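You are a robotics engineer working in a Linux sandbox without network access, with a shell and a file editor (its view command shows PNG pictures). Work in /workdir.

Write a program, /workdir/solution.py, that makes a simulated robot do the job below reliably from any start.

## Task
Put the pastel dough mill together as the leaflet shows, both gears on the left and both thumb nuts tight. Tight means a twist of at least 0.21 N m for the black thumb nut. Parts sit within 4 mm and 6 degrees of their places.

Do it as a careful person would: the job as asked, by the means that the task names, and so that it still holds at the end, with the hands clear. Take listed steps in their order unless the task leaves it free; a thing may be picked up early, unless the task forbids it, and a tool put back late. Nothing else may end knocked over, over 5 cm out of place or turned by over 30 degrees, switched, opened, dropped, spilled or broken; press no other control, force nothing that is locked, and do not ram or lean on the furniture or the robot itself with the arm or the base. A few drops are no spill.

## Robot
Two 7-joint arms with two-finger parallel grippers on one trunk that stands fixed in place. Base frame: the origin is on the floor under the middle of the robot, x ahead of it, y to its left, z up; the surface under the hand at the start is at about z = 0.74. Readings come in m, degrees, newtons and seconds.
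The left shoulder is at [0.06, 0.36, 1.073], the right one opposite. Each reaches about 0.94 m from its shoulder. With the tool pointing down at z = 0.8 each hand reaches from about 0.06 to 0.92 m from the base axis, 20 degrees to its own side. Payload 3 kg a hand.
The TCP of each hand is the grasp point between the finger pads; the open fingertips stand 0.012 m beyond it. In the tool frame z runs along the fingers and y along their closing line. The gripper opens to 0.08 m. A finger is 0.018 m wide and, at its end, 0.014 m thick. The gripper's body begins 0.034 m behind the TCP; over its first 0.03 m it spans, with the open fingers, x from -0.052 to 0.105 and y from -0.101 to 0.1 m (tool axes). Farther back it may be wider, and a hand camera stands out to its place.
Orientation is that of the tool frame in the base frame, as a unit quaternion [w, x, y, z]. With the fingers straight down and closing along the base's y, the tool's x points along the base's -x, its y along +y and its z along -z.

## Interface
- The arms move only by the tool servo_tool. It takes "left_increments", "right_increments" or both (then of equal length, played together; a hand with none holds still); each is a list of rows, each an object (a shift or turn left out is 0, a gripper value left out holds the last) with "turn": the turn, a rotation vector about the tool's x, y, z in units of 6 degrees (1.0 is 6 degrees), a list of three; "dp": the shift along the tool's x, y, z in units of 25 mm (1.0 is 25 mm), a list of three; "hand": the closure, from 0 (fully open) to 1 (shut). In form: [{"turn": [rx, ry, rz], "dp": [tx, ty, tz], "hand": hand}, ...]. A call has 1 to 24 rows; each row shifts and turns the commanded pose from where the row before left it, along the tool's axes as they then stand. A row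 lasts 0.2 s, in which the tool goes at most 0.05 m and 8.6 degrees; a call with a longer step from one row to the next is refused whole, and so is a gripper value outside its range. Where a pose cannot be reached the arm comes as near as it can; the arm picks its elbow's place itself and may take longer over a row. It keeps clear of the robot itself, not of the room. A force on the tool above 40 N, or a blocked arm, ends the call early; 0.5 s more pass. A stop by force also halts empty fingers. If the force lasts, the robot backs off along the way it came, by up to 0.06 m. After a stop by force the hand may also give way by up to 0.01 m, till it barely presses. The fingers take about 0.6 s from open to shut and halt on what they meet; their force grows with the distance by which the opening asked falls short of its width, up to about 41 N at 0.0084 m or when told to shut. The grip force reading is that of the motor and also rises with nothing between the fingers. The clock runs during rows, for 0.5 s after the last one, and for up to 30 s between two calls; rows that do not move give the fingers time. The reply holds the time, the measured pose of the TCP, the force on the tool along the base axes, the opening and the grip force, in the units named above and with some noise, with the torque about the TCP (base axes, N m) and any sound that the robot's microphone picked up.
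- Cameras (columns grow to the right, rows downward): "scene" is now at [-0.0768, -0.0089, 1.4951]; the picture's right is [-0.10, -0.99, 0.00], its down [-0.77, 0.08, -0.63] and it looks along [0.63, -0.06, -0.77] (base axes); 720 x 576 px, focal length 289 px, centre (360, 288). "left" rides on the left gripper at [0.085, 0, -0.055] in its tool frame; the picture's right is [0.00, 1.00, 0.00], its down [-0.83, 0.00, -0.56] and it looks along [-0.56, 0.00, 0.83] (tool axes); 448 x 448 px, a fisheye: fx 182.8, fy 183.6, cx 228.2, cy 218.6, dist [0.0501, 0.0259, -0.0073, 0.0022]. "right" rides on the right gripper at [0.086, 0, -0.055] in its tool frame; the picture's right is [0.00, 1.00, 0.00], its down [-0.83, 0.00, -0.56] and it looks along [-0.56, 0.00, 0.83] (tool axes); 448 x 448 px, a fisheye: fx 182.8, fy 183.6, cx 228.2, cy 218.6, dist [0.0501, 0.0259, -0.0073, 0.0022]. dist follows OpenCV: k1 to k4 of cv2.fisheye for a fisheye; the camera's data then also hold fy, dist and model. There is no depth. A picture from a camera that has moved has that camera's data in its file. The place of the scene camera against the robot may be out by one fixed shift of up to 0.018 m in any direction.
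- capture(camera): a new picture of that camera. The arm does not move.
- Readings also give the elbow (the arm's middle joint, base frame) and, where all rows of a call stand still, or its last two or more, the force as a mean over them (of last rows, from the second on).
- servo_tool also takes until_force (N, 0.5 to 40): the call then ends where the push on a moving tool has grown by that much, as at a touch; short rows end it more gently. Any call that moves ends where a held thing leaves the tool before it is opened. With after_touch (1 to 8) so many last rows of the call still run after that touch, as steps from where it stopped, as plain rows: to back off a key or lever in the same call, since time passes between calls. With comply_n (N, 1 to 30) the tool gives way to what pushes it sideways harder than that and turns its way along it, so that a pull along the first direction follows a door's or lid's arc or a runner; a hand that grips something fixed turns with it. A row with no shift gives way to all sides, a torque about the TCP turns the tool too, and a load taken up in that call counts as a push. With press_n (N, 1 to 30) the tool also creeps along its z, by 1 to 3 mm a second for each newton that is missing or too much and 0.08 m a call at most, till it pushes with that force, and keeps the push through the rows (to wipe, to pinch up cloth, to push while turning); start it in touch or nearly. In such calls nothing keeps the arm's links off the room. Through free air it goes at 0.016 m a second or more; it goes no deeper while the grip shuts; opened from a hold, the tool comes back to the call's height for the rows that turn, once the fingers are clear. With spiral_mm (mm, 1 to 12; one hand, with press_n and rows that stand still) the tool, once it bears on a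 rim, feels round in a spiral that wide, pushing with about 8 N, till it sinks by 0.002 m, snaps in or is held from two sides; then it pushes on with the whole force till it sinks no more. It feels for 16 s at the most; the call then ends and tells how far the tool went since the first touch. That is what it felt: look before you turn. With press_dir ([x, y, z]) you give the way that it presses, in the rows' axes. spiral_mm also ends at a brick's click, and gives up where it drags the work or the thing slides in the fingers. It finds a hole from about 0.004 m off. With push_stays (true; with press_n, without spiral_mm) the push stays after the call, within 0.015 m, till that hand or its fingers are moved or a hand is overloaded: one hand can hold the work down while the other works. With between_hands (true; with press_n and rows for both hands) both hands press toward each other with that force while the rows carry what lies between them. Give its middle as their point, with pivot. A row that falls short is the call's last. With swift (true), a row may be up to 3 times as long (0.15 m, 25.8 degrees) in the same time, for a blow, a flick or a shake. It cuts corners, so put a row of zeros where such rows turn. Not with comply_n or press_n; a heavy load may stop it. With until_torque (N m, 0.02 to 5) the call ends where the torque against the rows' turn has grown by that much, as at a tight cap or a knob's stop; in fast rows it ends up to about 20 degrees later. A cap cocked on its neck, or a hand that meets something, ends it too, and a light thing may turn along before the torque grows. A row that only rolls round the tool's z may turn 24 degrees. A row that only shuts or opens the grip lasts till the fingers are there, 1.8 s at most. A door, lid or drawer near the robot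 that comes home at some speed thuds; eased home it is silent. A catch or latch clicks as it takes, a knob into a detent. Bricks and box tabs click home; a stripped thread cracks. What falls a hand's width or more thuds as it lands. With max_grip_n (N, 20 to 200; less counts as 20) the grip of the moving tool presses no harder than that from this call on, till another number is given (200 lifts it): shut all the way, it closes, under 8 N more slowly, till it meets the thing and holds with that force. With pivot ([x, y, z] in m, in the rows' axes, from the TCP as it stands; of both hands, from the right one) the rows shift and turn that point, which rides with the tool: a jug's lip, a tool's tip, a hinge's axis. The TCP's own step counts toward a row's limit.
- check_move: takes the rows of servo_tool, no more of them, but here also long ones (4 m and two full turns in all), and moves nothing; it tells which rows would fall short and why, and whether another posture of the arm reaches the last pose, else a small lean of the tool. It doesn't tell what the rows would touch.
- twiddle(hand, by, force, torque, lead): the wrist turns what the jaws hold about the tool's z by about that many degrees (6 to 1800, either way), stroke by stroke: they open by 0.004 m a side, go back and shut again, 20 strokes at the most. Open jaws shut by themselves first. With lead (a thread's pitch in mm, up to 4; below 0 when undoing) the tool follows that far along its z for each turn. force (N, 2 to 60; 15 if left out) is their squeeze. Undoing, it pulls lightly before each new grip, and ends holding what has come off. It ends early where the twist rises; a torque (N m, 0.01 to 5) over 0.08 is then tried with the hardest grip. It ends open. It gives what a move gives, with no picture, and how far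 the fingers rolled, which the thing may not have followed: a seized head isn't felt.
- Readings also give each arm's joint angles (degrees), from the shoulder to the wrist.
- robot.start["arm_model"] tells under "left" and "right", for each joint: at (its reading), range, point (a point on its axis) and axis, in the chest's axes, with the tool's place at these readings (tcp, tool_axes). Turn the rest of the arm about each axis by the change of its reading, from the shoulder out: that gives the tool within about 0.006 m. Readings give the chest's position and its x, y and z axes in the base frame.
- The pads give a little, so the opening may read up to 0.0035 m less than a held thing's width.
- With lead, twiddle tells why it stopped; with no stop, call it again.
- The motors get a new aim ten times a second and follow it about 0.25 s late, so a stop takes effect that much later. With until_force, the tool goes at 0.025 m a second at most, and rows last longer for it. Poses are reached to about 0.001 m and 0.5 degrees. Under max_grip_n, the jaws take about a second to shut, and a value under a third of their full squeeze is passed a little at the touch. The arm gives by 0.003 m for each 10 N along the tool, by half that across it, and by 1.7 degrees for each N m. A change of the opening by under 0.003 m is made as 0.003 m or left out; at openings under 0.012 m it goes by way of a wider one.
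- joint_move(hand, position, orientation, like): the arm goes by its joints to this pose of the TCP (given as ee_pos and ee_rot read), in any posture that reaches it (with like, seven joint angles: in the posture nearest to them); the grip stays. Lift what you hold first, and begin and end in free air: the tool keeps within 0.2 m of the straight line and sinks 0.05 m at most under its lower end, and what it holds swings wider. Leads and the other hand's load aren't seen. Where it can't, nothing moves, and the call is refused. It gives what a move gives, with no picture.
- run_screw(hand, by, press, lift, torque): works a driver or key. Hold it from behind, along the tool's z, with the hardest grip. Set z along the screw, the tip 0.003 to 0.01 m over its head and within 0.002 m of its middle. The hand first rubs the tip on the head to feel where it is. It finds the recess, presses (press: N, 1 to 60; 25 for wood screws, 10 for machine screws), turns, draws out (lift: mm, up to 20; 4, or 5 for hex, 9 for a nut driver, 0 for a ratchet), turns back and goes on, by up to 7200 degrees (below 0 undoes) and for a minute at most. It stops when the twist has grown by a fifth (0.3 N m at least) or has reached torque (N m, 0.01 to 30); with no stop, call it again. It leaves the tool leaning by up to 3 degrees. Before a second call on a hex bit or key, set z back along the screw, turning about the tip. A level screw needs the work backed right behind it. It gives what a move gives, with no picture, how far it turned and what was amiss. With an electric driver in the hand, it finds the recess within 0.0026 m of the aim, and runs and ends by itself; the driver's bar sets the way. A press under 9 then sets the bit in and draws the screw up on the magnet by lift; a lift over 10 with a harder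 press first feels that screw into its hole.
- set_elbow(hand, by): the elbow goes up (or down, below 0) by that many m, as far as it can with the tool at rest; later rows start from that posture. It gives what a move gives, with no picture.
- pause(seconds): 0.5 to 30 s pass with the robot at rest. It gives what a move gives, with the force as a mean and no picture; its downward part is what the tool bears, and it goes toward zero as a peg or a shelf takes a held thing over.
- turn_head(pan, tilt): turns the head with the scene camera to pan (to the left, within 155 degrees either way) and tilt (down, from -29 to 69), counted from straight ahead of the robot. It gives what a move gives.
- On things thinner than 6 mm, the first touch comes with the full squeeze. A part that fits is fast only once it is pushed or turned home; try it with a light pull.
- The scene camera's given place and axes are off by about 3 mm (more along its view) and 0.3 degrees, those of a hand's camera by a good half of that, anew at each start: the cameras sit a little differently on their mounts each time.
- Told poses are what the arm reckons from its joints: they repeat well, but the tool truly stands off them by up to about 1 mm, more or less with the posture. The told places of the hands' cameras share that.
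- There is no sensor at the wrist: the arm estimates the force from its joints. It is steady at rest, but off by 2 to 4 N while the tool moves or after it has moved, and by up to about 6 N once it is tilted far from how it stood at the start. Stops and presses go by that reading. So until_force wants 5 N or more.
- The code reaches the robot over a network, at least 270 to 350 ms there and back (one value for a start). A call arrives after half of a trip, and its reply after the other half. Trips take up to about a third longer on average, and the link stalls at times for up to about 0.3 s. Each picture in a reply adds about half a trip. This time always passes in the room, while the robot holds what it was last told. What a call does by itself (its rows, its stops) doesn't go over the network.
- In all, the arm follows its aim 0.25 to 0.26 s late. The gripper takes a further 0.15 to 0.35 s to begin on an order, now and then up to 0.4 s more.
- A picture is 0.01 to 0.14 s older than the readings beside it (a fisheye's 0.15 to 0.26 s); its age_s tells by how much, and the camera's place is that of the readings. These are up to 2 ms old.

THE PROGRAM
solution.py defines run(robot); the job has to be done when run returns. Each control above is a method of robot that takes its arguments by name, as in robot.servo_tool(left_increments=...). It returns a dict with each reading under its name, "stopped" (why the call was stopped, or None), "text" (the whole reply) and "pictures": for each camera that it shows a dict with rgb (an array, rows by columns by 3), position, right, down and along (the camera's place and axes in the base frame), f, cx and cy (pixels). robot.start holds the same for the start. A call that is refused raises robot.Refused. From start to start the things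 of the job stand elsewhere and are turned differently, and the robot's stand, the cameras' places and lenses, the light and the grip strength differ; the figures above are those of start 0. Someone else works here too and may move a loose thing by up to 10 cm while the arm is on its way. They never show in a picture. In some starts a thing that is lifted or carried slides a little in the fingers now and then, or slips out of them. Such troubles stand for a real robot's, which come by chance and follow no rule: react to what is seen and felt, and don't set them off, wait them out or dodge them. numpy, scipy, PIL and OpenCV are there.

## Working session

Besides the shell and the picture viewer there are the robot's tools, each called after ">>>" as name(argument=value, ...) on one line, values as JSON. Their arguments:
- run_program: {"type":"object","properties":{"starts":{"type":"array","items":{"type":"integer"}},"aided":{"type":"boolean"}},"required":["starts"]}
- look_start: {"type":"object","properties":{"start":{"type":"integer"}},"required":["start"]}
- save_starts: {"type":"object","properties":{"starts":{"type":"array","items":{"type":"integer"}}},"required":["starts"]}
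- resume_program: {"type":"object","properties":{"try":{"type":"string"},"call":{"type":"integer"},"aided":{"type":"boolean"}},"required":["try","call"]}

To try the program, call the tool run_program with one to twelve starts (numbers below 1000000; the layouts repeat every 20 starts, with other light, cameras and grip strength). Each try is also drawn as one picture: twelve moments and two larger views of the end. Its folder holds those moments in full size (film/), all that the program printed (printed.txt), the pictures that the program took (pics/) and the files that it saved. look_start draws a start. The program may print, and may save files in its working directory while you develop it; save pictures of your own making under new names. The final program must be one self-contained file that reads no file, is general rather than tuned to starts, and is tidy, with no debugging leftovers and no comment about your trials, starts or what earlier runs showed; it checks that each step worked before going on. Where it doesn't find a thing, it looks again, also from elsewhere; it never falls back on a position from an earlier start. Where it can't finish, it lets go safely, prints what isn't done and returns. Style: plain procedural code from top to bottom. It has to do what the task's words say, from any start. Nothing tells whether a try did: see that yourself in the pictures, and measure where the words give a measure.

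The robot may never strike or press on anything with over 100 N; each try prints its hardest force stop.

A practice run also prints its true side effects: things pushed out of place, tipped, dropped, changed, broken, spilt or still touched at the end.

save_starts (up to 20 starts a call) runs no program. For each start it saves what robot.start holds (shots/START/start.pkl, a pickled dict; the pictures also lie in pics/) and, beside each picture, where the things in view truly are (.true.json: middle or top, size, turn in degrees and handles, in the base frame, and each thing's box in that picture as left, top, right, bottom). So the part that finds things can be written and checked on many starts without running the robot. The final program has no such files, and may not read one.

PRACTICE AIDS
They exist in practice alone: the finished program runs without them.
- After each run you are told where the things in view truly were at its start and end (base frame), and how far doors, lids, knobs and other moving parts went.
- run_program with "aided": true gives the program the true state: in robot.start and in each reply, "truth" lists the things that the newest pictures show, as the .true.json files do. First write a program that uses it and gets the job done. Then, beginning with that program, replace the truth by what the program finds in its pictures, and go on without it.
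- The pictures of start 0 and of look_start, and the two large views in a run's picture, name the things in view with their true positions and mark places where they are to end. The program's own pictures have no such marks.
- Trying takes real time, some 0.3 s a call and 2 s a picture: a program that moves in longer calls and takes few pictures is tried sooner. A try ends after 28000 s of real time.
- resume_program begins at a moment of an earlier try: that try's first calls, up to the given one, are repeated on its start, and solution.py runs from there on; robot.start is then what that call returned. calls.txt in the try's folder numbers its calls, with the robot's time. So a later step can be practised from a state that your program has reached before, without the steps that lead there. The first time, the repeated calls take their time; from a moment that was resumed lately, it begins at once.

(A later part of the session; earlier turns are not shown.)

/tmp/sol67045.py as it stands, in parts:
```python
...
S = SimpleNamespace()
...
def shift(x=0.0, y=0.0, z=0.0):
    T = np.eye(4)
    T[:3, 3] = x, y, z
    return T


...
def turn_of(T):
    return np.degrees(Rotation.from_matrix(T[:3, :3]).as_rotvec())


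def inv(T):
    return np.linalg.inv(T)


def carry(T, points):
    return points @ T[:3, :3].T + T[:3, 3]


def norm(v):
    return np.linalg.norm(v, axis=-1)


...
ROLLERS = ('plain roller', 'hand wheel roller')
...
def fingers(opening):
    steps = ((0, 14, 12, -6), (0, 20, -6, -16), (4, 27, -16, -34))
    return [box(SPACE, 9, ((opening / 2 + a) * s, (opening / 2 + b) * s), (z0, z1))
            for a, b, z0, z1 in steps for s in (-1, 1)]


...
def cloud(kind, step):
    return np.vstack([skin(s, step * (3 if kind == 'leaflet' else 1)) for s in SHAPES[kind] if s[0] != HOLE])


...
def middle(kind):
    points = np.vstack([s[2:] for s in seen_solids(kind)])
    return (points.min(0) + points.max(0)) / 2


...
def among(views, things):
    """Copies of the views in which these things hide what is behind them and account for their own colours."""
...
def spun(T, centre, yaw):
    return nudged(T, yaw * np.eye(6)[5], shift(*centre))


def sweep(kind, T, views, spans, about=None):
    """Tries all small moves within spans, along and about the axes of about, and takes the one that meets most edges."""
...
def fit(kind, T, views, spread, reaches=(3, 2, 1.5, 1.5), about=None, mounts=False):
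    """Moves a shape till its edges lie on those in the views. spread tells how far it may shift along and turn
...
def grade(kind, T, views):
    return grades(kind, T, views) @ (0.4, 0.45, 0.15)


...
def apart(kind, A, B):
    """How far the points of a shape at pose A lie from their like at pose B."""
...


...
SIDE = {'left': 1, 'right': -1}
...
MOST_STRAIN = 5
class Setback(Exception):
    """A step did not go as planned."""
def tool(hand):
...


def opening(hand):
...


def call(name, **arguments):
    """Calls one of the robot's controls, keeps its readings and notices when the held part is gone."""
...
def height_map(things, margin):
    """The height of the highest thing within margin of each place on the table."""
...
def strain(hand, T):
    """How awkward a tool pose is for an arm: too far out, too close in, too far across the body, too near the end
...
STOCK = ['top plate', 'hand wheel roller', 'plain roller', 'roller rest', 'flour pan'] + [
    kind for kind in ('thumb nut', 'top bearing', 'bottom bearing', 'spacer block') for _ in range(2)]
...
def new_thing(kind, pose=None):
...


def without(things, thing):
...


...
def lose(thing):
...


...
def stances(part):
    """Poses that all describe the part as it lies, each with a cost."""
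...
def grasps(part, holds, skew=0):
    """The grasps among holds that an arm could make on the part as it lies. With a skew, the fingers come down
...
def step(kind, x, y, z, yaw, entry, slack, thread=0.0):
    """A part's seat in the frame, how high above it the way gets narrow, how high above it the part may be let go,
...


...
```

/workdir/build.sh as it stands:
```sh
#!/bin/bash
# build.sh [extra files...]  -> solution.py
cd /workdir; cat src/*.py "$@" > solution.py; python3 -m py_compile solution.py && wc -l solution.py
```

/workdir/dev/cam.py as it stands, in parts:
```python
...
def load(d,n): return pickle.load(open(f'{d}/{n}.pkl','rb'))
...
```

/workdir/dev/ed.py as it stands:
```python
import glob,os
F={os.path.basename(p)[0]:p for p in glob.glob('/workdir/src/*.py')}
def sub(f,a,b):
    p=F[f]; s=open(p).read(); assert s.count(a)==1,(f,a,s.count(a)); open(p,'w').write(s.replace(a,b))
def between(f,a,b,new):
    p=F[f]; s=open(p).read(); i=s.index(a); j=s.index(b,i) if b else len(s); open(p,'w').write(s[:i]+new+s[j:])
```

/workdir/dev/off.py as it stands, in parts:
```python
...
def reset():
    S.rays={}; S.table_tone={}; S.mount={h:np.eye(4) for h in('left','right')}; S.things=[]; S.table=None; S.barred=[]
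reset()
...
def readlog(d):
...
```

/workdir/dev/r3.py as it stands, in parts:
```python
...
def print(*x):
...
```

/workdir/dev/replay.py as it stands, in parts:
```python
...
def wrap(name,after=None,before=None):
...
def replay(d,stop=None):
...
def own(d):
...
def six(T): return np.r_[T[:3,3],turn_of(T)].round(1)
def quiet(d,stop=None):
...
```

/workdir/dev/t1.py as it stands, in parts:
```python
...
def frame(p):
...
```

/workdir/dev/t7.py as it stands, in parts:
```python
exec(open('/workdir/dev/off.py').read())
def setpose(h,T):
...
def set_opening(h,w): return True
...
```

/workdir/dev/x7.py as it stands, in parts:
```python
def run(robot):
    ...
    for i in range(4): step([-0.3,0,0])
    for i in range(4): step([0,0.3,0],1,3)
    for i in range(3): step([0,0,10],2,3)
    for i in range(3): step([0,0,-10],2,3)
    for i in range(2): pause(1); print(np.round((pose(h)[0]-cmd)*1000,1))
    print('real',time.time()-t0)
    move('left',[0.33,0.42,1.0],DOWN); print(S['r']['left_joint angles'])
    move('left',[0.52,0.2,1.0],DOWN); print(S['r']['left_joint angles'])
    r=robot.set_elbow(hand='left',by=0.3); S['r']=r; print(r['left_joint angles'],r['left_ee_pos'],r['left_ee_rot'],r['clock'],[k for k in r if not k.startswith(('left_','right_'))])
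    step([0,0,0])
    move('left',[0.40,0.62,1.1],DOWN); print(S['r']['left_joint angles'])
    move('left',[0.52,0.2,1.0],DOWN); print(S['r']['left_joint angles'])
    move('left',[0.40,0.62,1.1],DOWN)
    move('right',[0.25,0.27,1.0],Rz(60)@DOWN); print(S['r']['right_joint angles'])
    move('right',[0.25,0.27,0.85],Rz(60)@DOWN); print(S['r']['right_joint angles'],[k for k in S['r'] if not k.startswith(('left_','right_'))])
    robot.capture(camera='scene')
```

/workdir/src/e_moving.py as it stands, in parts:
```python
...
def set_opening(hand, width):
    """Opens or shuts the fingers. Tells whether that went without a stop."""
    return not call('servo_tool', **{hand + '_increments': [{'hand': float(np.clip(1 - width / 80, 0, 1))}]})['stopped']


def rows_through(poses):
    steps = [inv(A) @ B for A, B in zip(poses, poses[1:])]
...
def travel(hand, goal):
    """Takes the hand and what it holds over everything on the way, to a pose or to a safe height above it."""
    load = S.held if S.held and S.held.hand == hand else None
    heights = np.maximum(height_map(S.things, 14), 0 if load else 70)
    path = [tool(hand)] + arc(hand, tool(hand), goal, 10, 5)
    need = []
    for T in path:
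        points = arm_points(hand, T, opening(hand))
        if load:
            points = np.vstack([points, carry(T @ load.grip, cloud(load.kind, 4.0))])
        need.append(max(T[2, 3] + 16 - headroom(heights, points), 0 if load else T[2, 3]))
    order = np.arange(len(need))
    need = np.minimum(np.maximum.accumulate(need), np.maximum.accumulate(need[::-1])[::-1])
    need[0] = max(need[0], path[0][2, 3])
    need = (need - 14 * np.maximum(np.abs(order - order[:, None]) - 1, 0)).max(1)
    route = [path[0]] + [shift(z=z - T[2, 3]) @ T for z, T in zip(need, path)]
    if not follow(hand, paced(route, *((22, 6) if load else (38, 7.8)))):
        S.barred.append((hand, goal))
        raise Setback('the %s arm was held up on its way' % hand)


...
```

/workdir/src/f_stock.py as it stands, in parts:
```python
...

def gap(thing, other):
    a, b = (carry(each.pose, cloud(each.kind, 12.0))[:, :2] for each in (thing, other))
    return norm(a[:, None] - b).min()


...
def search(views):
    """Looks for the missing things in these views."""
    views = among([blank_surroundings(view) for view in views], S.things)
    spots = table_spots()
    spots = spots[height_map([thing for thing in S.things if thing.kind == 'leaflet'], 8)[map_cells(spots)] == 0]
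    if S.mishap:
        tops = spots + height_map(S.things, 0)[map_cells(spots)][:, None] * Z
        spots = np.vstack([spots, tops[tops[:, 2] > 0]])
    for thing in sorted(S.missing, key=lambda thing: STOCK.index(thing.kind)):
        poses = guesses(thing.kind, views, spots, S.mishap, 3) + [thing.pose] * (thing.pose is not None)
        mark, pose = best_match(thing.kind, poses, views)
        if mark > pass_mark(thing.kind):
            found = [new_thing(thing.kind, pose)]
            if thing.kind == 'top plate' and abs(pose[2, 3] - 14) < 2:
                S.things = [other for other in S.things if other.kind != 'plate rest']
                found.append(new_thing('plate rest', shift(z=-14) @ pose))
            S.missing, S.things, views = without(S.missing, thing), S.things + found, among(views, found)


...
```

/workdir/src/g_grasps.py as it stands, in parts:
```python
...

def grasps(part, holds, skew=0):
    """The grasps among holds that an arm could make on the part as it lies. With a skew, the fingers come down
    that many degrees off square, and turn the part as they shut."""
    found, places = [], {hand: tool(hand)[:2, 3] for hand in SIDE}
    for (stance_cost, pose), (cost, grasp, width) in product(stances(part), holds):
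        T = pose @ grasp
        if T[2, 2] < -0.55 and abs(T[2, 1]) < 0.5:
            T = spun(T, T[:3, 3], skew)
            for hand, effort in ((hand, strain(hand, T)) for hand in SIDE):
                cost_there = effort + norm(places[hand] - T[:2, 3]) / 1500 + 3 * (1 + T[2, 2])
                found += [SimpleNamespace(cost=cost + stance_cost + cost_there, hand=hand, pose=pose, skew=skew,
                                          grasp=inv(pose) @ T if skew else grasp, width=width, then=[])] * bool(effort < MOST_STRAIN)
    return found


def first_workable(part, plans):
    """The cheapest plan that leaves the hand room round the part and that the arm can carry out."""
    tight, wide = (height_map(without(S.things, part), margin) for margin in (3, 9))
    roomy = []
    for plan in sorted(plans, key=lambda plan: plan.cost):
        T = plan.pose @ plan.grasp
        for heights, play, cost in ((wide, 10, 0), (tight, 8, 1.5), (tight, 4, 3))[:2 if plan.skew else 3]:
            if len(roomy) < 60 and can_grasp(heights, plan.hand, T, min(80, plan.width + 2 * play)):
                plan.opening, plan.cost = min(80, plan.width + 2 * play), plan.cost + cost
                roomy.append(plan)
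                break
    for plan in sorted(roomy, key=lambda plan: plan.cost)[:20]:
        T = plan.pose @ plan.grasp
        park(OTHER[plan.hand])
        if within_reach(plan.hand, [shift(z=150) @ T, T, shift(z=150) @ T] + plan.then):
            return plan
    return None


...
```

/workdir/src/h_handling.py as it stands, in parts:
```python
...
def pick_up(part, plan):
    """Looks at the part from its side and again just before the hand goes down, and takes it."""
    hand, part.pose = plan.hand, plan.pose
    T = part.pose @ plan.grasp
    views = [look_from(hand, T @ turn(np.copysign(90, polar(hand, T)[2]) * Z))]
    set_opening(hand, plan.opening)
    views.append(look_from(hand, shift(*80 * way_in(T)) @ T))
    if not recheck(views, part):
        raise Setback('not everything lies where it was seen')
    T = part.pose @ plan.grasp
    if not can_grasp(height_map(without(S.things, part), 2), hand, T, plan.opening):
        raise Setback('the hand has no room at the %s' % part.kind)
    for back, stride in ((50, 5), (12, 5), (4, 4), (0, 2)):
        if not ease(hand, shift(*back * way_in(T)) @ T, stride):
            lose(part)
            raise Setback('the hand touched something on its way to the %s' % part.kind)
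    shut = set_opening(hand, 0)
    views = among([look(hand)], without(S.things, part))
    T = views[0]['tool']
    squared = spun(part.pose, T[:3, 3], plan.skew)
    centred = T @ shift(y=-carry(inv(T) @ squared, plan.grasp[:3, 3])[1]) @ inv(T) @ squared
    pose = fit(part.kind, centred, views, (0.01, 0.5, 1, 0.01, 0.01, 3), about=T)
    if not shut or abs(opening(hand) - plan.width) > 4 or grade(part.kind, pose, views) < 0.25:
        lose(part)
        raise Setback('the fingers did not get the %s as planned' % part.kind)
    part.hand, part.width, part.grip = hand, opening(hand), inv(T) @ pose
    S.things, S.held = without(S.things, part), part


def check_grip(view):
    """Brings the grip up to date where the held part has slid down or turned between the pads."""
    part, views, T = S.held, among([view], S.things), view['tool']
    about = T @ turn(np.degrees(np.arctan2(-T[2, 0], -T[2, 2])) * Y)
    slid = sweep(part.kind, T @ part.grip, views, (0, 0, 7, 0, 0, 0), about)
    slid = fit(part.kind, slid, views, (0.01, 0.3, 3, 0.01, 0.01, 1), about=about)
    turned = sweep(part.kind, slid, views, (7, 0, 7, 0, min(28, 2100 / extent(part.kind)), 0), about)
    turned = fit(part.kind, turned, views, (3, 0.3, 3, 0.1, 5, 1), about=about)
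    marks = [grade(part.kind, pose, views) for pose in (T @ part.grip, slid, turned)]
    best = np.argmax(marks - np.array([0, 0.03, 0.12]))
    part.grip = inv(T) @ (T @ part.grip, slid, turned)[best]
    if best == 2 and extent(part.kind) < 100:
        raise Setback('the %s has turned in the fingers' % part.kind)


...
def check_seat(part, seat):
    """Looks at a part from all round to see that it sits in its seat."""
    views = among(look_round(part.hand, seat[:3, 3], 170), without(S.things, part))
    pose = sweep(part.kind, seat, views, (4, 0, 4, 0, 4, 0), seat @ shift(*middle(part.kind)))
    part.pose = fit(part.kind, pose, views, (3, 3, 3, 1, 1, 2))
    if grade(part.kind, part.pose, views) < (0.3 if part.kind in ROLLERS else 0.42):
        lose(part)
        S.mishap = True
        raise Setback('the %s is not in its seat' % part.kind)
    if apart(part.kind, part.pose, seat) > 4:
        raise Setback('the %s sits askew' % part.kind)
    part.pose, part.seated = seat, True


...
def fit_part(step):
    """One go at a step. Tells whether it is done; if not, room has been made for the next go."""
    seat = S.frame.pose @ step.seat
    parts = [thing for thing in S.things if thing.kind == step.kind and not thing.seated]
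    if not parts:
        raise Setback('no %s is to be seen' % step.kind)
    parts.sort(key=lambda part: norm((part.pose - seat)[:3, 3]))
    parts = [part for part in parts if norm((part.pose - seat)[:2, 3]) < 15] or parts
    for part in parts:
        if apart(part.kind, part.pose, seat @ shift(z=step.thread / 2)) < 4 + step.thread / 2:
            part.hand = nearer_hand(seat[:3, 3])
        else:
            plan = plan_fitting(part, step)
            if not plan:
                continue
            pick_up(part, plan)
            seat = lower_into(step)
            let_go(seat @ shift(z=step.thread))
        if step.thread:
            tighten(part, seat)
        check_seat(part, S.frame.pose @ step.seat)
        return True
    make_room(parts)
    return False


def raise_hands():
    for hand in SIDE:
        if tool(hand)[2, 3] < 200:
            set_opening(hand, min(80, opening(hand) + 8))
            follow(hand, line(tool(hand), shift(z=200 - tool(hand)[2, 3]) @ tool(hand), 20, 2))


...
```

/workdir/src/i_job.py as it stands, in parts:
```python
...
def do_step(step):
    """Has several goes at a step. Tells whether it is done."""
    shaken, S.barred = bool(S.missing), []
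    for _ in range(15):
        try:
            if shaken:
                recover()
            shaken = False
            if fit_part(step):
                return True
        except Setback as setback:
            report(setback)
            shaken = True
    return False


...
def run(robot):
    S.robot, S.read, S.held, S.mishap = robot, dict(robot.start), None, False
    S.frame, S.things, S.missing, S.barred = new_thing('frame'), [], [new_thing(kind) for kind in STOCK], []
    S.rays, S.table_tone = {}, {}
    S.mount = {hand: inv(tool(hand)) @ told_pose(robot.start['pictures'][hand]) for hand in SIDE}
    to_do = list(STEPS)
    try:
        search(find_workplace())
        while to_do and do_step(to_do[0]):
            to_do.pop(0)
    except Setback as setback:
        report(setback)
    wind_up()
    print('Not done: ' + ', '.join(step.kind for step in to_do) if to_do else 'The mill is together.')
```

```bash
cd /workdir; cat > /tmp/cs4.py <<'EOF'
exec(open('/workdir/dev/replay.py').read())
for d in sys.argv[1:]:
    own(d); got=[]; out=[]
    wrap('look',lambda v,h: got.append(v))
    def after(r,part,seat):
        V=among(got,without(S.things,part)); k=part.kind; sp=(3,3,3,1,1,2)
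        a=fit(k,seat,V,sp); b=fit(k,sweep(k,seat,V,(4,0,4,0,4,0),seat@shift(*middle(k))),V,sp)
        F=fit('frame',S.frame.pose,among(got,[t for t in S.things if t.seated]),(2,2,2,0.1,0.1,0.5),about=seat); s2=F@inv(S.frame.pose)@seat
        out.append((d[-2:],k,grade(k,a,V),apart(k,a,seat),apart(k,a,s2),grade(k,b,V),apart(k,b,seat),apart(k,b,s2),six(inv(s2)@a),six(inv(s2)@b)))
    wrap('check_seat',after,lambda *a: got.clear())
    quiet(d)
    pickle.dump(out,open('/tmp/cs_%s.pkl'%d[-7:],'wb'))
EOF
(python3 /tmp/cs4.py runs/015_start6[0-5] & python3 /tmp/cs4.py runs/015_start6[7-9] runs/015_start7*; wait); python3 - <<'EOF'
import pickle,glob,numpy as np
np.set_printoptions(precision=2,suppress=True,linewidth=200)
D=[x for f in sorted(glob.glob('/tmp/cs_start*.pkl')) for x in pickle.load(open(f,'rb'))]
for k in dict.fromkeys(x[1] for x in D):
    A=np.array([x[2:8] for x in D if x[1]==k]); print(k,'median',np.median(A,0),'max',A.max(0),'max gain',(A[:,3]-A[:,0]).max().round(3))
for x in D:
    if max(x[6],x[7])>2.2: print(x[0],x[1],np.array(x[2:8]),x[8],x[9])
EOF
```

```text
flour pan median [0.67 1.14 1.29 0.67 1.9  1.95] max [0.71 2.23 2.12 0.72 3.23 3.31] max gain 0.013
bottom bearing median [0.74 0.75 0.62 0.74 1.01 0.81] max [0.8  1.6  1.27 0.8  2.16 1.64] max gain 0.009
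hand wheel roller median [0.65 1.11 1.13 0.66 1.26 1.22] max [0.68 2.   1.77 0.68 2.93 2.61] max gain 0.026
spacer block median [0.73 1.05 0.9  0.74 1.11 0.97] max [0.77 1.58 1.24 0.77 1.6  1.26] max gain 0.009
plain roller median [0.66 0.92 0.71 0.66 0.96 0.75] max [0.7  1.4  1.14 0.7  1.86 1.57] max gain 0.015
top bearing median [0.7  0.71 0.7  0.69 0.88 0.8 ] max [0.74 1.38 1.04 0.74 3.81 4.02] max gain 0.009
top plate median [0.83 1.22 1.35 0.83 1.25 1.44] max [0.85 1.8  1.52 0.85 3.18 3.51] max gain 0.002
thumb nut median [0.76 1.4  1.5  0.76 1.43 1.63] max [0.8  1.7  1.99 0.8  1.8  2.13] max gain 0.002
61 flour pan [0.7  1.03 1.18 0.61 3.07 3.31] [ 1.   0.2 -0.3 -0.4 -0.3  0.1] [ 1.5 -0.2 -2.4 -0.9 -0.2  0.1]
61 top bearing [0.71 1.32 0.7  0.67 3.81 4.02] [ 0.5 -0.2  0.1 -0.3 -0.8 -0.6] [ 1.7 -0.3  2.5  0.2 -3.9 -0.5]
61 top plate [0.84 1.46 1.16 0.69 3.18 3.51] [-0.1  0.6  0.9  0.1 -0.1 -0.2] [-0.1 -0.   2.1  0.1  0.8  0.3]
62 flour pan [0.67 1.62 1.95 0.66 2.09 2.42] [ 0.8  0.4 -0.5  0.7 -1.1  0.1] [ 1.   0.4 -1.   0.7 -1.   0.1]
63 flour pan [0.66 0.84 0.75 0.67 2.2  1.83] [ 0.2  0.1 -0.1 -1.   0.   0.1] [-0.1  0.1  0.1 -1.1 -1.1  0. ]
65 flour pan [0.71 1.46 1.44 0.72 2.2  2.13] [ 0.4 -0.5  0.5 -1.4 -0.1 -0.3] [ 1.2 -0.5 -0.1 -1.3 -1.1 -0.3]
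73 flour pan [0.66 0.94 0.8  0.68 3.21 2.79] [ 0.5 -0.1  0.3 -0.4 -0.2  0.2] [ 0.3 -0.4  1.3 -0.5 -1.4  0.2]
73 hand wheel roller [0.62 2.   1.53 0.61 2.93 2.61] [-0.4  0.4  0.7  0.  -0.5 -0.3] [-0.9  0.3  1.6  0.   0.4 -0.3]
76 flour pan [0.67 2.23 2.12 0.69 3.23 3.07] [ 1.  -0.5  0.7 -1.2 -0.6 -0. ] [ 1.1 -0.5  1.9 -1.3  0.4 -0. ]
```

```bash
cd /workdir; python3 - <<'EOF'
exec(open('/workdir/dev/ed.py').read())
sub('e','''    """Takes the hand and what it holds over everything on the way, to a pose or to a safe height above it."""''',
'''    """Takes the hand over everything on the way, to a pose or to a safe height above it. A load goes so high that
    the fingers would pass over it if it fell."""''')
sub('e','''            points = np.vstack([points, carry(T @ load.grip, cloud(load.kind, 4.0))])''',
'''            fall = shift(z=-24 if load.kind in ROLLERS else -12)
            points = np.vstack([points, carry(fall @ T @ load.grip, cloud(load.kind, 4.0))])''')
sub('f','''            if thing.kind == 'top plate' and abs(pose[2, 3] - 14) < 2:
                S.things = [other for other in S.things if other.kind != 'plate rest']
                found.append''','''            if thing.kind == 'top plate' and abs(pose[2, 3] - 14) < 2 and not all_of('plate rest'):
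                found.append''')
sub('f','''def gap(thing, other):''','''def all_of(kind):
    """The things of a kind that lie about."""
    return [thing for thing in S.things if thing.kind == kind and not thing.seated]


def gap(thing, other):''')
sub('f',"height_map([thing for thing in S.things if thing.kind == 'leaflet'], 8)","height_map(all_of('leaflet'), 8)")
sub('h',"    parts = [thing for thing in S.things if thing.kind == step.kind and not thing.seated]\n","    parts = all_of(step.kind)\n")
between('g','def grasps(part, holds, skew=0):','def first_workable','''def grasps(part, holds, skew=0):
    """The grasps among holds that an arm could make on the part as it lies. With a skew, the fingers come down
    that many degrees off square, and turn the part as they shut. Where the hand has bumped twice, it goes no more."""
    found, places = [], {hand: tool(hand)[:2, 3] for hand in SIDE}
    for (stance_cost, pose), (hold_cost, grasp, width) in product(stances(part), holds):
        T = pose @ grasp
        if T[2, 2] > -0.55 or abs(T[2, 1]) > 0.5:
            continue
        if skew:
            T = spun(T, T[:3, 3], skew)
            grasp = inv(pose) @ T
        bumps = sum(norm(B[:3, 3] - T[:3, 3]) < 8 and abs(B[:3, 1] @ T[:3, 1]) > 0.97 for B in S.bumps)
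        for hand in SIDE:
            effort = strain(hand, T) + bumps * MOST_STRAIN / 2
            if effort < MOST_STRAIN:
                cost = hold_cost + stance_cost + effort + norm(places[hand] - T[:2, 3]) / 1500 + 3 * (1 + T[2, 2])
                found.append(SimpleNamespace(cost=cost, hand=hand, pose=pose, grasp=grasp, width=width, skew=skew, then=[]))
    return found


''')
sub('h','''            lose(part)
            raise Setback('the hand touched something on its way to the %s' % part.kind)''','''            S.bumps.append(T)
            lose(part)
            raise Setback('the hand touched something on its way to the %s' % part.kind)''')
sub('h','''            set_opening(hand, min(80, opening(hand) + 8))
''','''            if S.read[hand + '_finger_force'] > 3:
                set_opening(hand, min(80, opening(hand) + 8))
''')
sub('h','''    pose = sweep(part.kind, seat, views, (4, 0, 4, 0, 4, 0), seat @ shift(*middle(part.kind)))
    part.pose = fit(part.kind, pose, views, (3, 3, 3, 1, 1, 2))
    if grade(part.kind, part.pose, views) < (0.3 if part.kind in ROLLERS else 0.42):
''','''    aside = sweep(part.kind, seat, views, (4, 0, 4, 0, 4, 0), seat @ shift(*middle(part.kind)))
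    poses = [fit(part.kind, pose, views, (3, 3, 3, 1, 1, 2)) for pose in (seat, aside)]
    scores = [grade(part.kind, pose, views) for pose in poses]
    part.pose = poses[int(scores[1] > scores[0] + 0.04)]
    if max(scores) < 0.45:
''')
sub('h',"    marks = [grade(part.kind, pose, views) for pose in (T @ part.grip, slid, turned)]\n    best = np.argmax(marks - ","    scores = [grade(part.kind, pose, views) for pose in (T @ part.grip, slid, turned)]\n    best = np.argmax(scores - ")
sub('i',"    shaken, S.barred = bool(S.missing), []","    shaken, S.barred, S.bumps = bool(S.missing), [], []")
sub('i','''    S.frame, S.things, S.missing, S.barred = new_thing('frame'), [], [new_thing(kind) for kind in STOCK], []
    S.rays, S.table_tone = {}, {}''','''    S.frame, S.things, S.missing = new_thing('frame'), [], [new_thing(kind) for kind in STOCK]
    S.rays, S.table_tone, S.barred, S.bumps = {}, {}, [], []''')
s=open('dev/off.py').read().replace("S.barred=[]","S.barred=[]; S.bumps=[]"); open('dev/off.py','w').write(s)
EOF
cat > /tmp/ff.py <<'EOF'
exec(open('/workdir/dev/off.py').read())
for d in sorted(glob.glob('runs/015_*')):
    L=readlog(d); rd={}; out=[]; op=[]
    for i,(n,k,r) in enumerate(L):
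        if isinstance(r,str): continue
        rd.update(r)
        if 'left the tool' in (r.get('stopped') or ''):
            h=[x for x in k if x.endswith('increments')][0].split('_')[0]; out.append((rd[h+'_width'],rd[h+'_finger_force']))
        if n=='capture' and rd[k['camera']+'_finger_force']<15: op.append(rd[k['camera']+'_finger_force'])
    print(d[-2:],out,max(op))
EOF
python3 /tmp/ff.py; (timeout 500 python3 dev/t7.py $(seq 0 9) > /tmp/t7a.txt 2>&1 & timeout 500 python3 dev/t7.py $(seq 10 19) > /tmp/t7b.txt 2>&1; wait); cat /tmp/t7a.txt /tmp/t7b.txt | sed 's/np.float64//g' | cut -c1-260
```

```text
60 [] 0.2
61 [(0.0, 20.1), (0.0, 26.4)] 0.3
62 [] 0.2
63 [(0.0041, 0.3)] 0.2
65 [(0.0, 34.2), (0.0, 23.7), (0.0, 33.6)] 0.3
67 [(0.0, 23.8)] 0.2
68 [] 0.3
69 [] 0.2
73 [] 0.2
75 [] 0.2
76 [] 0.2
79 [] 0.2
0 hand :r c10.0 lean24 g8 9s
1 botto:MOVE ((4.1), 36) hand :MOVE ((0.4), 40) 14s
2 botto:MOVE ((1.6), 36) top p:MOVE ((4.8), 58) 11s
3 botto:MOVE ((1.8), 21) hand :MOVE ((0.2), 40) top p:MOVE ((4.7), 58) 10s
4  3s
5 space:r c5.1 lean16 3s
6 botto:MOVE ((7.7), 21) 4s
7 botto:MOVE ((4.4), 36) space:l c5.1 lean24 g8 5s
8 botto:MOVE ((3.2), 36) 5s
9 hand :r c4.2 lean16 3s
10 hand :MOVE ((0.1), 40) space:l c5.2 lean16 space:MOVE ((1.1), 36) 22s
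11 botto:MOVE ((1.6), 36) hand :r c4.4 top p:MOVE ((5.6), 58) 15s
12 hand :r c7.2 lean12 3s
13 botto:MOVE ((1.9), 36) hand :r c6.6 lean12 5s
14 thumb:l c4.9 3s
15  3s
16 hand :MOVE ((0.5), 40) top b:l c4.3 lean24 4s
17 flour:MOVE ((4.3), 1.5) hand :r c5.8 lean24 23s
18 thumb:MOVE ((0.9), 31) 6s
19 flour:MOVE ((2.5), 56) botto:r c4.3 thumb:l c4.5 5s
```

```bash
cd /workdir; python3 - <<'EOF'
exec(open('/workdir/dev/ed.py').read())
sub('e','''    """Opens or shuts the fingers. Tells whether that went without a stop."""
    return not call('servo_tool', **{hand + '_increments': [{'hand': float(np.clip(1 - width / 80, 0, 1))}]})['stopped']
''','''    """Opens or shuts the fingers. Tells whether that went without a stop."""
    S.shut[hand] = width == 0
    rows = [{'hand': float(np.clip(1 - width / 80, 0, 1))}]
    return not call('servo_tool', **{hand + '_increments': rows})['stopped']
''')
sub('h','''            if S.read[hand + '_finger_force'] > 3:
                set_opening(hand, min(80, opening(hand) + 8))''','''            if S.shut.get(hand):
                set_opening(hand, opening(hand) + 8)''')
sub('i',"    S.rays, S.table_tone, S.barred, S.bumps = {}, {}, [], []","    S.rays, S.table_tone, S.shut, S.barred, S.bumps = {}, {}, {}, [], []")
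s=open('dev/off.py').read().replace("S.bumps=[]","S.bumps=[]; S.shut={}"); open('dev/off.py','w').write(s)
import pickle
offs={}
for s,o in zip((60,62,63,69,73,75,76,61),(1.5,-1.5,2.2,-2.2,3,-3,2,-2)):
    st=pickle.load(open('runs/015_start%d/log.pkl'%s,'rb'))[2]; offs[tuple(st['left_ee_pos'])]=o
open('dev/h_pan.py','w').write('''

# ---- development only: aims the pan badly the first time
STEPS = STEPS[:1]
_aim, _lower, _let, _n = aim_at_seat, lower_into, let_go, [0]
_offs = %r
def aim_at_seat(step, views):
    off = _offs[tuple(S.robot.start['left_ee_pos'])] * (_n[0] == 1 and len(views) < 2)
    seat = _aim(step, views); print('aim off', off); return seat @ shift(off)
def lower_into(step):
    _n[0] += 1; seat = _lower(step); h = S.held.hand
    print('depth %%.1f' %% (tool(h) @ S.held.grip @ inv(seat))[2, 3], S.read[h + '_wrist_force'], S.read[h + '_wrist_torque']); return seat
_cs = check_seat
def check_seat(part, seat):
    try: _cs(part, seat)
    finally: print('seen', (inv(seat) @ part.pose)[:3, 3].round(1), turn_of(inv(seat) @ part.pose).round(1), [(t['centre'], t.get('tilt')) for t in S.read['truth'] if t['name'] == 'flour pan'])
'''%offs)
print(offs)
EOF
./build.sh dev/h_pan.py dev/log.py
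```

```text
{(0.5247, 0.23, 1.0716): 1.5, (0.5114, 0.1258, 1.0662): -1.5, (0.5837, 0.2103, 1.0965): 2.2, (0.5483, 0.1973, 1.0556): -2.2, (0.5211, 0.1677, 1.1081): 3, (0.3341, 0.0378, 1.1387): -3, (0.5215, 0.2373, 1.1308): 2, (0.6092, 0.1348, 1.1009): -2}
1510 solution.py
```

>>> run_program(starts=[60,62,63,69,73,75,76,61], aided=true)

```text
start 60: the program ran to its end; ended at 167 s after 63 calls; force stops 0; side effects: none; picture: runs/016_start60/film.png
truly, at the start (base frame, m): flour pan middle [0.372, 0.304, 0.751], turned -85.0 degrees; bottom bearing middle [0.49, 0.195, 0.751], turned 35.0 degrees; bottom bearing middle [0.546, 0.167, 0.751], turned 28.0 degrees; hand wheel roller middle [0.667, -0.099, 0.769], turned 97.0 degrees; spacer block middle [0.401, 0.182, 0.761], turned -156.0 degrees; spacer block middle [0.521, 0.374, 0.761], turned -116.0 degrees; plain roller middle [0.471, -0.295, 0.78], turned -78.0 degrees; top bearing middle [0.632, 0.18, 0.761], turned -107.0 degrees; top bearing middle [0.599, 0.286, 0.761], turned 8.0 degrees; top plate middle [0.429, -0.052, 0.758], turned -91.0 degrees; black thumb nut middle [0.391, -0.191, 0.752], turned -162.0 degrees; black thumb nut middle [0.369, -0.409, 0.752], turned -163.0 degrees; roller rest middle [0.511, -0.293, 0.761], turned -78.0 degrees; leaflet middle [0.797, 0.285, 0.873], turned -94.0 degrees; wooden rest middle [0.429, -0.052, 0.747], turned -91.0 degrees
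truly, at the end (base frame, m): flour pan middle [0.558, -0.052, 0.759], turned -90.0 degrees; bottom bearing middle [0.49, 0.195, 0.751], turned 35.0 degrees; bottom bearing middle [0.546, 0.167, 0.751], turned 28.0 degrees; hand wheel roller middle [0.667, -0.099, 0.769], turned 97.0 degrees; spacer block middle [0.401, 0.182, 0.761], turned -156.0 degrees; spacer block middle [0.521, 0.374, 0.761], turned -116.0 degrees; plain roller middle [0.471, -0.295, 0.78], turned -78.0 degrees; top bearing middle [0.632, 0.18, 0.761], turned -107.0 degrees; top bearing middle [0.599, 0.286, 0.761], turned 8.0 degrees; top plate middle [0.429, -0.052, 0.758], turned -91.0 degrees; black thumb nut middle [0.391, -0.191, 0.752], turned -162.0 degrees; black thumb nut middle [0.369, -0.409, 0.752], turned -163.0 degrees
aim off 1.5
aim off 1.5
depth 0.6 [1.1, 0.2, 0.5] [0.03, 0.1, -0.03]
seen [-0.  0.  0.] [-0. -0.  0.] [([0.558, -0.052, 0.759], 0)]
The mill is together.
real 193 cpu 24

start 62: the program ran to its end; ended at 166 s after 59 calls; force stops 0; side effects: none; picture: runs/016_start62/film.png
truly, at the start (base frame, m): flour pan middle [0.514, 0.334, 0.751], turned 178.0 degrees; bottom bearing middle [0.379, 0.086, 0.751], turned -148.0 degrees; bottom bearing middle [0.516, 0.177, 0.751], turned 80.0 degrees; hand wheel roller middle [0.679, -0.29, 0.773], turned 173.0 degrees; spacer block middle [0.611, 0.124, 0.761], turned 120.0 degrees; spacer block middle [0.331, 0.302, 0.761], turned -86.0 degrees; plain roller middle [0.516, -0.236, 0.78], turned -111.0 degrees; top bearing middle [0.501, 0.251, 0.761], turned 100.0 degrees; top bearing middle [0.313, 0.239, 0.761], turned -15.0 degrees; top plate middle [0.382, -0.119, 0.758],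 turned -85.0 degrees; black thumb nut middle [0.395, -0.254, 0.752], turned 141.0 degrees; black thumb nut middle [0.307, -0.26, 0.752], turned 155.0 degrees; roller rest middle [0.551, -0.256, 0.761], turned -111.0 degrees; wooden rest middle [0.382, -0.119, 0.747], turned -85.0 degrees; leaflet middle [0.83, 0.277, 0.873], turned -84.0 degrees
truly, at the end (base frame, m): flour pan middle [0.508, 0.001, 0.759], turned 90.0 degrees; bottom bearing middle [0.379, 0.086, 0.751], turned -148.0 degrees; bottom bearing middle [0.516, 0.177, 0.751], turned 80.0 degrees; hand wheel roller middle [0.679, -0.29, 0.773], turned 173.0 degrees; spacer block middle [0.611, 0.124, 0.761], turned 120.0 degrees; spacer block middle [0.331, 0.302, 0.761], turned -86.0 degrees; plain roller middle [0.516, -0.236, 0.78], turned -111.0 degrees; top bearing middle [0.501, 0.251, 0.761], turned 100.0 degrees; top bearing middle [0.313, 0.239, 0.761], turned -15.0 degrees; top plate middle [0.382, -0.119, 0.758], turned -85.0 degrees; black thumb nut middle [0.395, -0.254, 0.752], turned 141.0 degrees; black thumb nut middle [0.307, -0.26, 0.752], turned 155.0 degrees
aim off -1.5
aim off -1.5
depth 0.5 [-0.9, 0.5, 2.3] [0.01, -0.06, -0.01]
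seen [-0.  0.  0.] [-0. -0.  0.] [([0.508, 0.001, 0.759], 0)]
The mill is together.
real 194 cpu 24

start 63: the program ran to its end; ended at 169 s after 67 calls; force stops 0; side effects: none; picture: runs/016_start63/film.png
truly, at the start (base frame, m): flour pan middle [0.501, 0.368, 0.751], turned -82.0 degrees; bottom bearing middle [0.592, -0.118, 0.751], turned 179.0 degrees; bottom bearing middle [0.62, 0.282, 0.751], turned -67.0 degrees; hand wheel roller middle [0.609, -0.281, 0.777], turned 58.0 degrees; spacer block middle [0.33, 0.171, 0.761], turned -118.0 degrees; spacer block middle [0.511, 0.202, 0.761], turned 177.0 degrees; plain roller middle [0.453, -0.273, 0.78], turned -89.0 degrees; top bearing middle [0.652, -0.06, 0.761], turned 80.0 degrees; top bearing middle [0.437, 0.255, 0.761], turned 25.0 degrees; top plate middle [0.377, 0.039, 0.758], turned -81.0 degrees; black thumb nut middle [0.347, -0.161, 0.752], turned -141.0 degrees; black thumb nut middle [0.384, -0.284, 0.752], turned -55.0 degrees; roller rest middle [0.493, -0.279, 0.761], turned -89.0 degrees; leaflet middle [0.802, 0.208, 0.873], turned -91.0 degrees; wooden rest middle [0.377, 0.039, 0.747], turned -81.0 degrees
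truly, at the end (base frame, m): flour pan middle [0.507, 0.0, 0.759], turned -90.0 degrees; bottom bearing middle [0.592, -0.118, 0.751], turned 179.0 degrees; bottom bearing middle [0.62, 0.282, 0.751], turned -67.0 degrees; hand wheel roller middle [0.609, -0.281, 0.777], turned 58.0 degrees; spacer block middle [0.33, 0.171, 0.761], turned -118.0 degrees; spacer block middle [0.511, 0.202, 0.761], turned 177.0 degrees; plain roller middle [0.453, -0.273, 0.78], turned -89.0 degrees; top bearing middle [0.652, -0.06, 0.761], turned 80.0 degrees; top bearing middle [0.437, 0.255, 0.761], turned 25.0 degrees; top plate middle [0.377, 0.039, 0.758], turned -81.0 degrees; black thumb nut middle [0.347, -0.161, 0.752], turned -141.0 degrees; black thumb nut middle [0.384, -0.284, 0.752], turned -55.0 degrees
aim off 2.2
aim off 2.2
aim off 0.0
depth -0.9 [0.1, 0.5, 1.4] [-0.11, -0.06, -0.12]
seen [0. 0. 0.] [0. 0. 0.] [([0.507, 0.0, 0.759], 0)]
The mill is together.
real 198 cpu 23

start 69: the program ran to its end; ended at 183 s after 68 calls; force stops 0; side effects: none; picture: runs/016_start69/film.png
truly, at the start (base frame, m): flour pan middle [0.396, 0.261, 0.751], turned -107.0 degrees; bottom bearing middle [0.603, 0.264, 0.751], turned 80.0 degrees; bottom bearing middle [0.524, 0.321, 0.751], turned -104.0 degrees; hand wheel roller middle [0.776, -0.096, 0.769], turned -124.0 degrees; spacer block middle [0.341, 0.112, 0.761], turned 110.0 degrees; spacer block middle [0.62, 0.153, 0.761], turned 93.0 degrees; plain roller middle [0.509, -0.3, 0.78], turned -96.0 degrees; top bearing middle [0.498, 0.269, 0.761], turned 173.0 degrees; top bearing middle [0.557, 0.46, 0.761], turned -102.0 degrees; top plate middle [0.424, 0.038, 0.758],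 turned -101.0 degrees; black thumb nut middle [0.457, -0.161, 0.752], turned -79.0 degrees; black thumb nut middle [0.402, -0.17, 0.752], turned -12.0 degrees; wooden rest middle [0.424, 0.038, 0.747], turned -101.0 degrees; roller rest middle [0.548, -0.31, 0.761], turned -96.0 degrees; leaflet middle [0.849, 0.285, 0.873], turned -83.0 degrees
truly, at the end (base frame, m): flour pan middle [0.558, -0.001, 0.759], turned -90.0 degrees; bottom bearing middle [0.603, 0.264, 0.751], turned 80.0 degrees; bottom bearing middle [0.524, 0.321, 0.751], turned -104.0 degrees; hand wheel roller middle [0.776, -0.096, 0.769], turned -124.0 degrees; spacer block middle [0.341, 0.112, 0.761], turned 110.0 degrees; spacer block middle [0.62, 0.153, 0.761], turned 93.0 degrees; plain roller middle [0.509, -0.3, 0.78], turned -96.0 degrees; top bearing middle [0.498, 0.269, 0.761], turned 173.0 degrees; top bearing middle [0.557, 0.46, 0.761], turned -102.0 degrees; top plate middle [0.424, 0.038, 0.758], turned -101.0 degrees; black thumb nut middle [0.457, -0.161, 0.752], turned -79.0 degrees; black thumb nut middle [0.402, -0.17, 0.752], turned -12.0 degrees
aim off -2.2
aim off -2.2
aim off -0.0
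depth 0.5 [0.0, 0.5, -0.2] [-0.15, 0.0, -0.02]
seen [0. 0. 0.] [-0. -0. -0.] [([0.558, -0.001, 0.759], 0)]
The mill is together.
real 206 cpu 25

start 73: the program ran to its end; ended at 175 s after 69 calls; force stops 0; side effects: none; picture: runs/016_start73/film.png
truly, at the start (base frame, m): flour pan middle [0.507, 0.357, 0.751], turned 90.0 degrees; bottom bearing middle [0.686, -0.1, 0.751], turned 62.0 degrees; bottom bearing middle [0.363, 0.147, 0.751], turned 68.0 degrees; hand wheel roller middle [0.67, -0.267, 0.769], turned 75.0 degrees; spacer block middle [0.557, 0.186, 0.761], turned 114.0 degrees; spacer block middle [0.531, 0.105, 0.761], turned 158.0 degrees; plain roller middle [0.466, -0.322, 0.78], turned -81.0 degrees; top bearing middle [0.339, 0.05, 0.761], turned 14.0 degrees; top bearing middle [0.643, 0.068, 0.761], turned 53.0 degrees; top plate middle [0.419, -0.05, 0.758], turned -100.0 degrees; black thumb nut middle [0.39, -0.355, 0.752], turned -52.0 degrees; black thumb nut middle [0.369, -0.436, 0.752], turned -137.0 degrees; roller rest middle [0.507, -0.322, 0.761], turned -81.0 degrees; leaflet middle [0.801, 0.213, 0.873], turned -92.0 degrees; wooden rest middle [0.419, -0.05, 0.747], turned -100.0 degrees
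truly, at the end (base frame, m): flour pan middle [0.558, -0.099, 0.759], turned 91.0 degrees; bottom bearing middle [0.686, -0.1, 0.751], turned 62.0 degrees; bottom bearing middle [0.363, 0.147, 0.751], turned 68.0 degrees; hand wheel roller middle [0.67, -0.267, 0.769], turned 75.0 degrees; spacer block middle [0.557, 0.186, 0.761], turned 114.0 degrees; spacer block middle [0.531, 0.105, 0.761], turned 158.0 degrees; plain roller middle [0.466, -0.322, 0.78], turned -81.0 degrees; top bearing middle [0.339, 0.05, 0.761], turned 14.0 degrees; top bearing middle [0.643, 0.068, 0.761], turned 53.0 degrees; top plate middle [0.419, -0.05, 0.758], turned -100.0 degrees; black thumb nut middle [0.39, -0.355, 0.752], turned -52.0 degrees; black thumb nut middle [0.369, -0.436, 0.752], turned -137.0 degrees
aim off 3
aim off 3
aim off 0
depth 0.3 [-1.6, -1.3, 0.6] [0.0, -0.16, -0.15]
seen [0. 0. 0.] [-0. -0.  0.] [([0.558, -0.099, 0.759], 0)]
The mill is together.
real 204 cpu 23

start 75: the program ran to its end; ended at 172 s after 67 calls; force stops 0; side effects: none; picture: runs/016_start75/film.png
truly, at the start (base frame, m): flour pan middle [0.559, 0.28, 0.751], turned 174.0 degrees; bottom bearing middle [0.564, 0.111, 0.751], turned 130.0 degrees; bottom bearing middle [0.425, 0.214, 0.751], turned -146.0 degrees; hand wheel roller middle [0.722, -0.333, 0.773], turned -155.0 degrees; spacer block middle [0.673, 0.204, 0.761], turned -132.0 degrees; spacer block middle [0.361, 0.284, 0.761], turned -46.0 degrees; plain roller middle [0.562, -0.374, 0.78], turned -69.0 degrees; top bearing middle [0.463, 0.116, 0.761], turned -46.0 degrees; top bearing middle [0.395, 0.126, 0.761], turned 110.0 degrees; top plate middle [0.39, -0.059, 0.758],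 turned -80.0 degrees; black thumb nut middle [0.45, -0.233, 0.752], turned -92.0 degrees; black thumb nut middle [0.432, -0.42, 0.752], turned -24.0 degrees; roller rest middle [0.602, -0.366, 0.761], turned -69.0 degrees; wooden rest middle [0.39, -0.059, 0.747], turned -80.0 degrees
truly, at the end (base frame, m): flour pan middle [0.557, -0.05, 0.759], turned 90.0 degrees; bottom bearing middle [0.564, 0.111, 0.751], turned 130.0 degrees; bottom bearing middle [0.425, 0.214, 0.751], turned -146.0 degrees; hand wheel roller middle [0.722, -0.333, 0.773], turned -155.0 degrees; spacer block middle [0.673, 0.204, 0.761], turned -132.0 degrees; spacer block middle [0.361, 0.284, 0.761], turned -46.0 degrees; plain roller middle [0.562, -0.374, 0.78], turned -69.0 degrees; top bearing middle [0.463, 0.116, 0.761], turned -46.0 degrees; top bearing middle [0.395, 0.126, 0.761], turned 110.0 degrees; top plate middle [0.39, -0.059, 0.758], turned -80.0 degrees; black thumb nut middle [0.45, -0.233, 0.752], turned -92.0 degrees; black thumb nut middle [0.432, -0.42, 0.752], turned -24.0 degrees
aim off -3
aim off -3
aim off 0
depth 0.9 [1.1, 0.0, -0.8] [0.05, 0.11, 0.06]
seen [ 0. -0.  0.] [-0.  0. -0.] [([0.557, -0.05, 0.759], 0)]
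The mill is together.
real 199 cpu 23

start 76: the program ran to its end; ended at 178 s after 75 calls; force stops 0; side effects: none; picture: runs/016_start76/film.png
truly, at the start (base frame, m): flour pan middle [0.577, 0.296, 0.751], turned 121.0 degrees; bottom bearing middle [0.386, 0.367, 0.751], turned -107.0 degrees; bottom bearing middle [0.449, 0.443, 0.751], turned 163.0 degrees; hand wheel roller middle [0.561, 0.051, 0.769], turned 94.0 degrees; spacer block middle [0.313, 0.28, 0.761], turned -45.0 degrees; spacer block middle [0.374, 0.285, 0.761], turned -133.0 degrees; plain roller middle [0.42, -0.243, 0.78], turned -91.0 degrees; top bearing middle [0.318, 0.23, 0.761], turned -75.0 degrees; top bearing middle [0.334, 0.436, 0.761], turned 73.0 degrees; top plate middle [0.307, 0.036, 0.758], turned -109.0 degrees; black thumb nut middle [0.264, -0.154, 0.752], turned 116.0 degrees; black thumb nut middle [0.304, -0.224, 0.752], turned 50.0 degrees; roller rest middle [0.46, -0.25, 0.761], turned -91.0 degrees; leaflet middle [0.756, 0.342, 0.873], turned -91.0 degrees
truly, at the end (base frame, m): flour pan middle [0.458, 0.05, 0.759], turned 90.0 degrees; bottom bearing middle [0.386, 0.367, 0.751], turned -107.0 degrees; bottom bearing middle [0.449, 0.443, 0.751], turned 163.0 degrees; hand wheel roller middle [0.561, 0.051, 0.769], turned 94.0 degrees; spacer block middle [0.313, 0.28, 0.761], turned -45.0 degrees; spacer block middle [0.374, 0.285, 0.761], turned -133.0 degrees; plain roller middle [0.42, -0.243, 0.78], turned -91.0 degrees; top bearing middle [0.318, 0.23, 0.761], turned -75.0 degrees; top bearing middle [0.334, 0.436, 0.761], turned 73.0 degrees; top plate middle [0.307, 0.036, 0.758], turned -109.0 degrees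; black thumb nut middle [0.264, -0.154, 0.752], turned 116.0 degrees; black thumb nut middle [0.304, -0.224, 0.752], turned 50.0 degrees
aim off 2
aim off 2
aim off 0
aim off 0
aim off 0
depth 0.0 [0.4, 0.7, 0.5] [-0.14, 0.16, 0.27]
seen [0. 0. 0.] [-0.  0. -0.] [([0.458, 0.05, 0.759], 0)]
The mill is together.
real 206 cpu 23

start 61: the program ran to its end; ended at 227 s after 92 calls; force stops 0; side effects: none; picture: runs/016_start61/film.png
truly, at the start (base frame, m): flour pan middle [0.596, 0.276, 0.751], turned 98.0 degrees; bottom bearing middle [0.427, 0.25, 0.751], turned -124.0 degrees; bottom bearing middle [0.559, 0.124, 0.751], turned -72.0 degrees; hand wheel roller middle [0.747, -0.181, 0.769], turned 59.0 degrees; spacer block middle [0.724, -0.015, 0.761], turned -142.0 degrees; spacer block middle [0.618, 0.157, 0.761], turned 93.0 degrees; plain roller middle [0.543, -0.357, 0.78], turned -89.0 degrees; top bearing middle [0.516, 0.411, 0.761], turned 142.0 degrees; top bearing middle [0.5, 0.221, 0.761], turned 77.0 degrees; top plate middle [0.453, -0.076, 0.758], turned -84.0 degrees; black thumb nut middle [0.475, -0.219, 0.752], turned 86.0 degrees; black thumb nut middle [0.48, -0.31, 0.752], turned -69.0 degrees; roller rest middle [0.583, -0.363, 0.761], turned -89.0 degrees; wooden rest middle [0.453, -0.076, 0.747], turned -84.0 degrees; leaflet middle [0.955, 0.196, 0.873], turned -89.0 degrees
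truly, at the end (base frame, m): flour pan middle [0.607, -0.049, 0.759], turned 90.0 degrees; bottom bearing middle [0.427, 0.25, 0.751], turned -124.0 degrees; bottom bearing middle [0.559, 0.124, 0.751], turned -72.0 degrees; hand wheel roller middle [0.747, -0.181, 0.769], turned 59.0 degrees; spacer block middle [0.724, -0.015, 0.761], turned -142.0 degrees; spacer block middle [0.618, 0.157, 0.761], turned 93.0 degrees; plain roller middle [0.543, -0.357, 0.78], turned -89.0 degrees; top bearing middle [0.516, 0.411, 0.761], turned 142.0 degrees; top bearing middle [0.5, 0.221, 0.761], turned 77.0 degrees; top plate middle [0.453, -0.076, 0.758], turned -84.0 degrees; black thumb nut middle [0.475, -0.219, 0.752], turned 86.0 degrees; black thumb nut middle [0.48, -0.31, 0.752], turned -69.0 degrees
aim off -2
aim off -2
depth 1.8 [-1.1, -0.2, 0.6] [-0.05, -0.12, 0.06]
seen [-3.8 -0.4  1.7] [-1.9  1.8 -0.1] [([0.609, -0.047, 0.762], 3)]
At 156 s, the flour pan sits askew.
aim off 0
aim off 0
depth 3.8 [-0.4, 0.8, -1.4] [0.07, -0.08, 0.01]
seen [0. 0. 0.] [-0.  0. -0.] [([0.607, -0.049, 0.759], 0)]
The mill is together.
real 253 cpu 28
```

```bash
cd /workdir; ./build.sh dev/log.py
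```

```text
1494 solution.py
```

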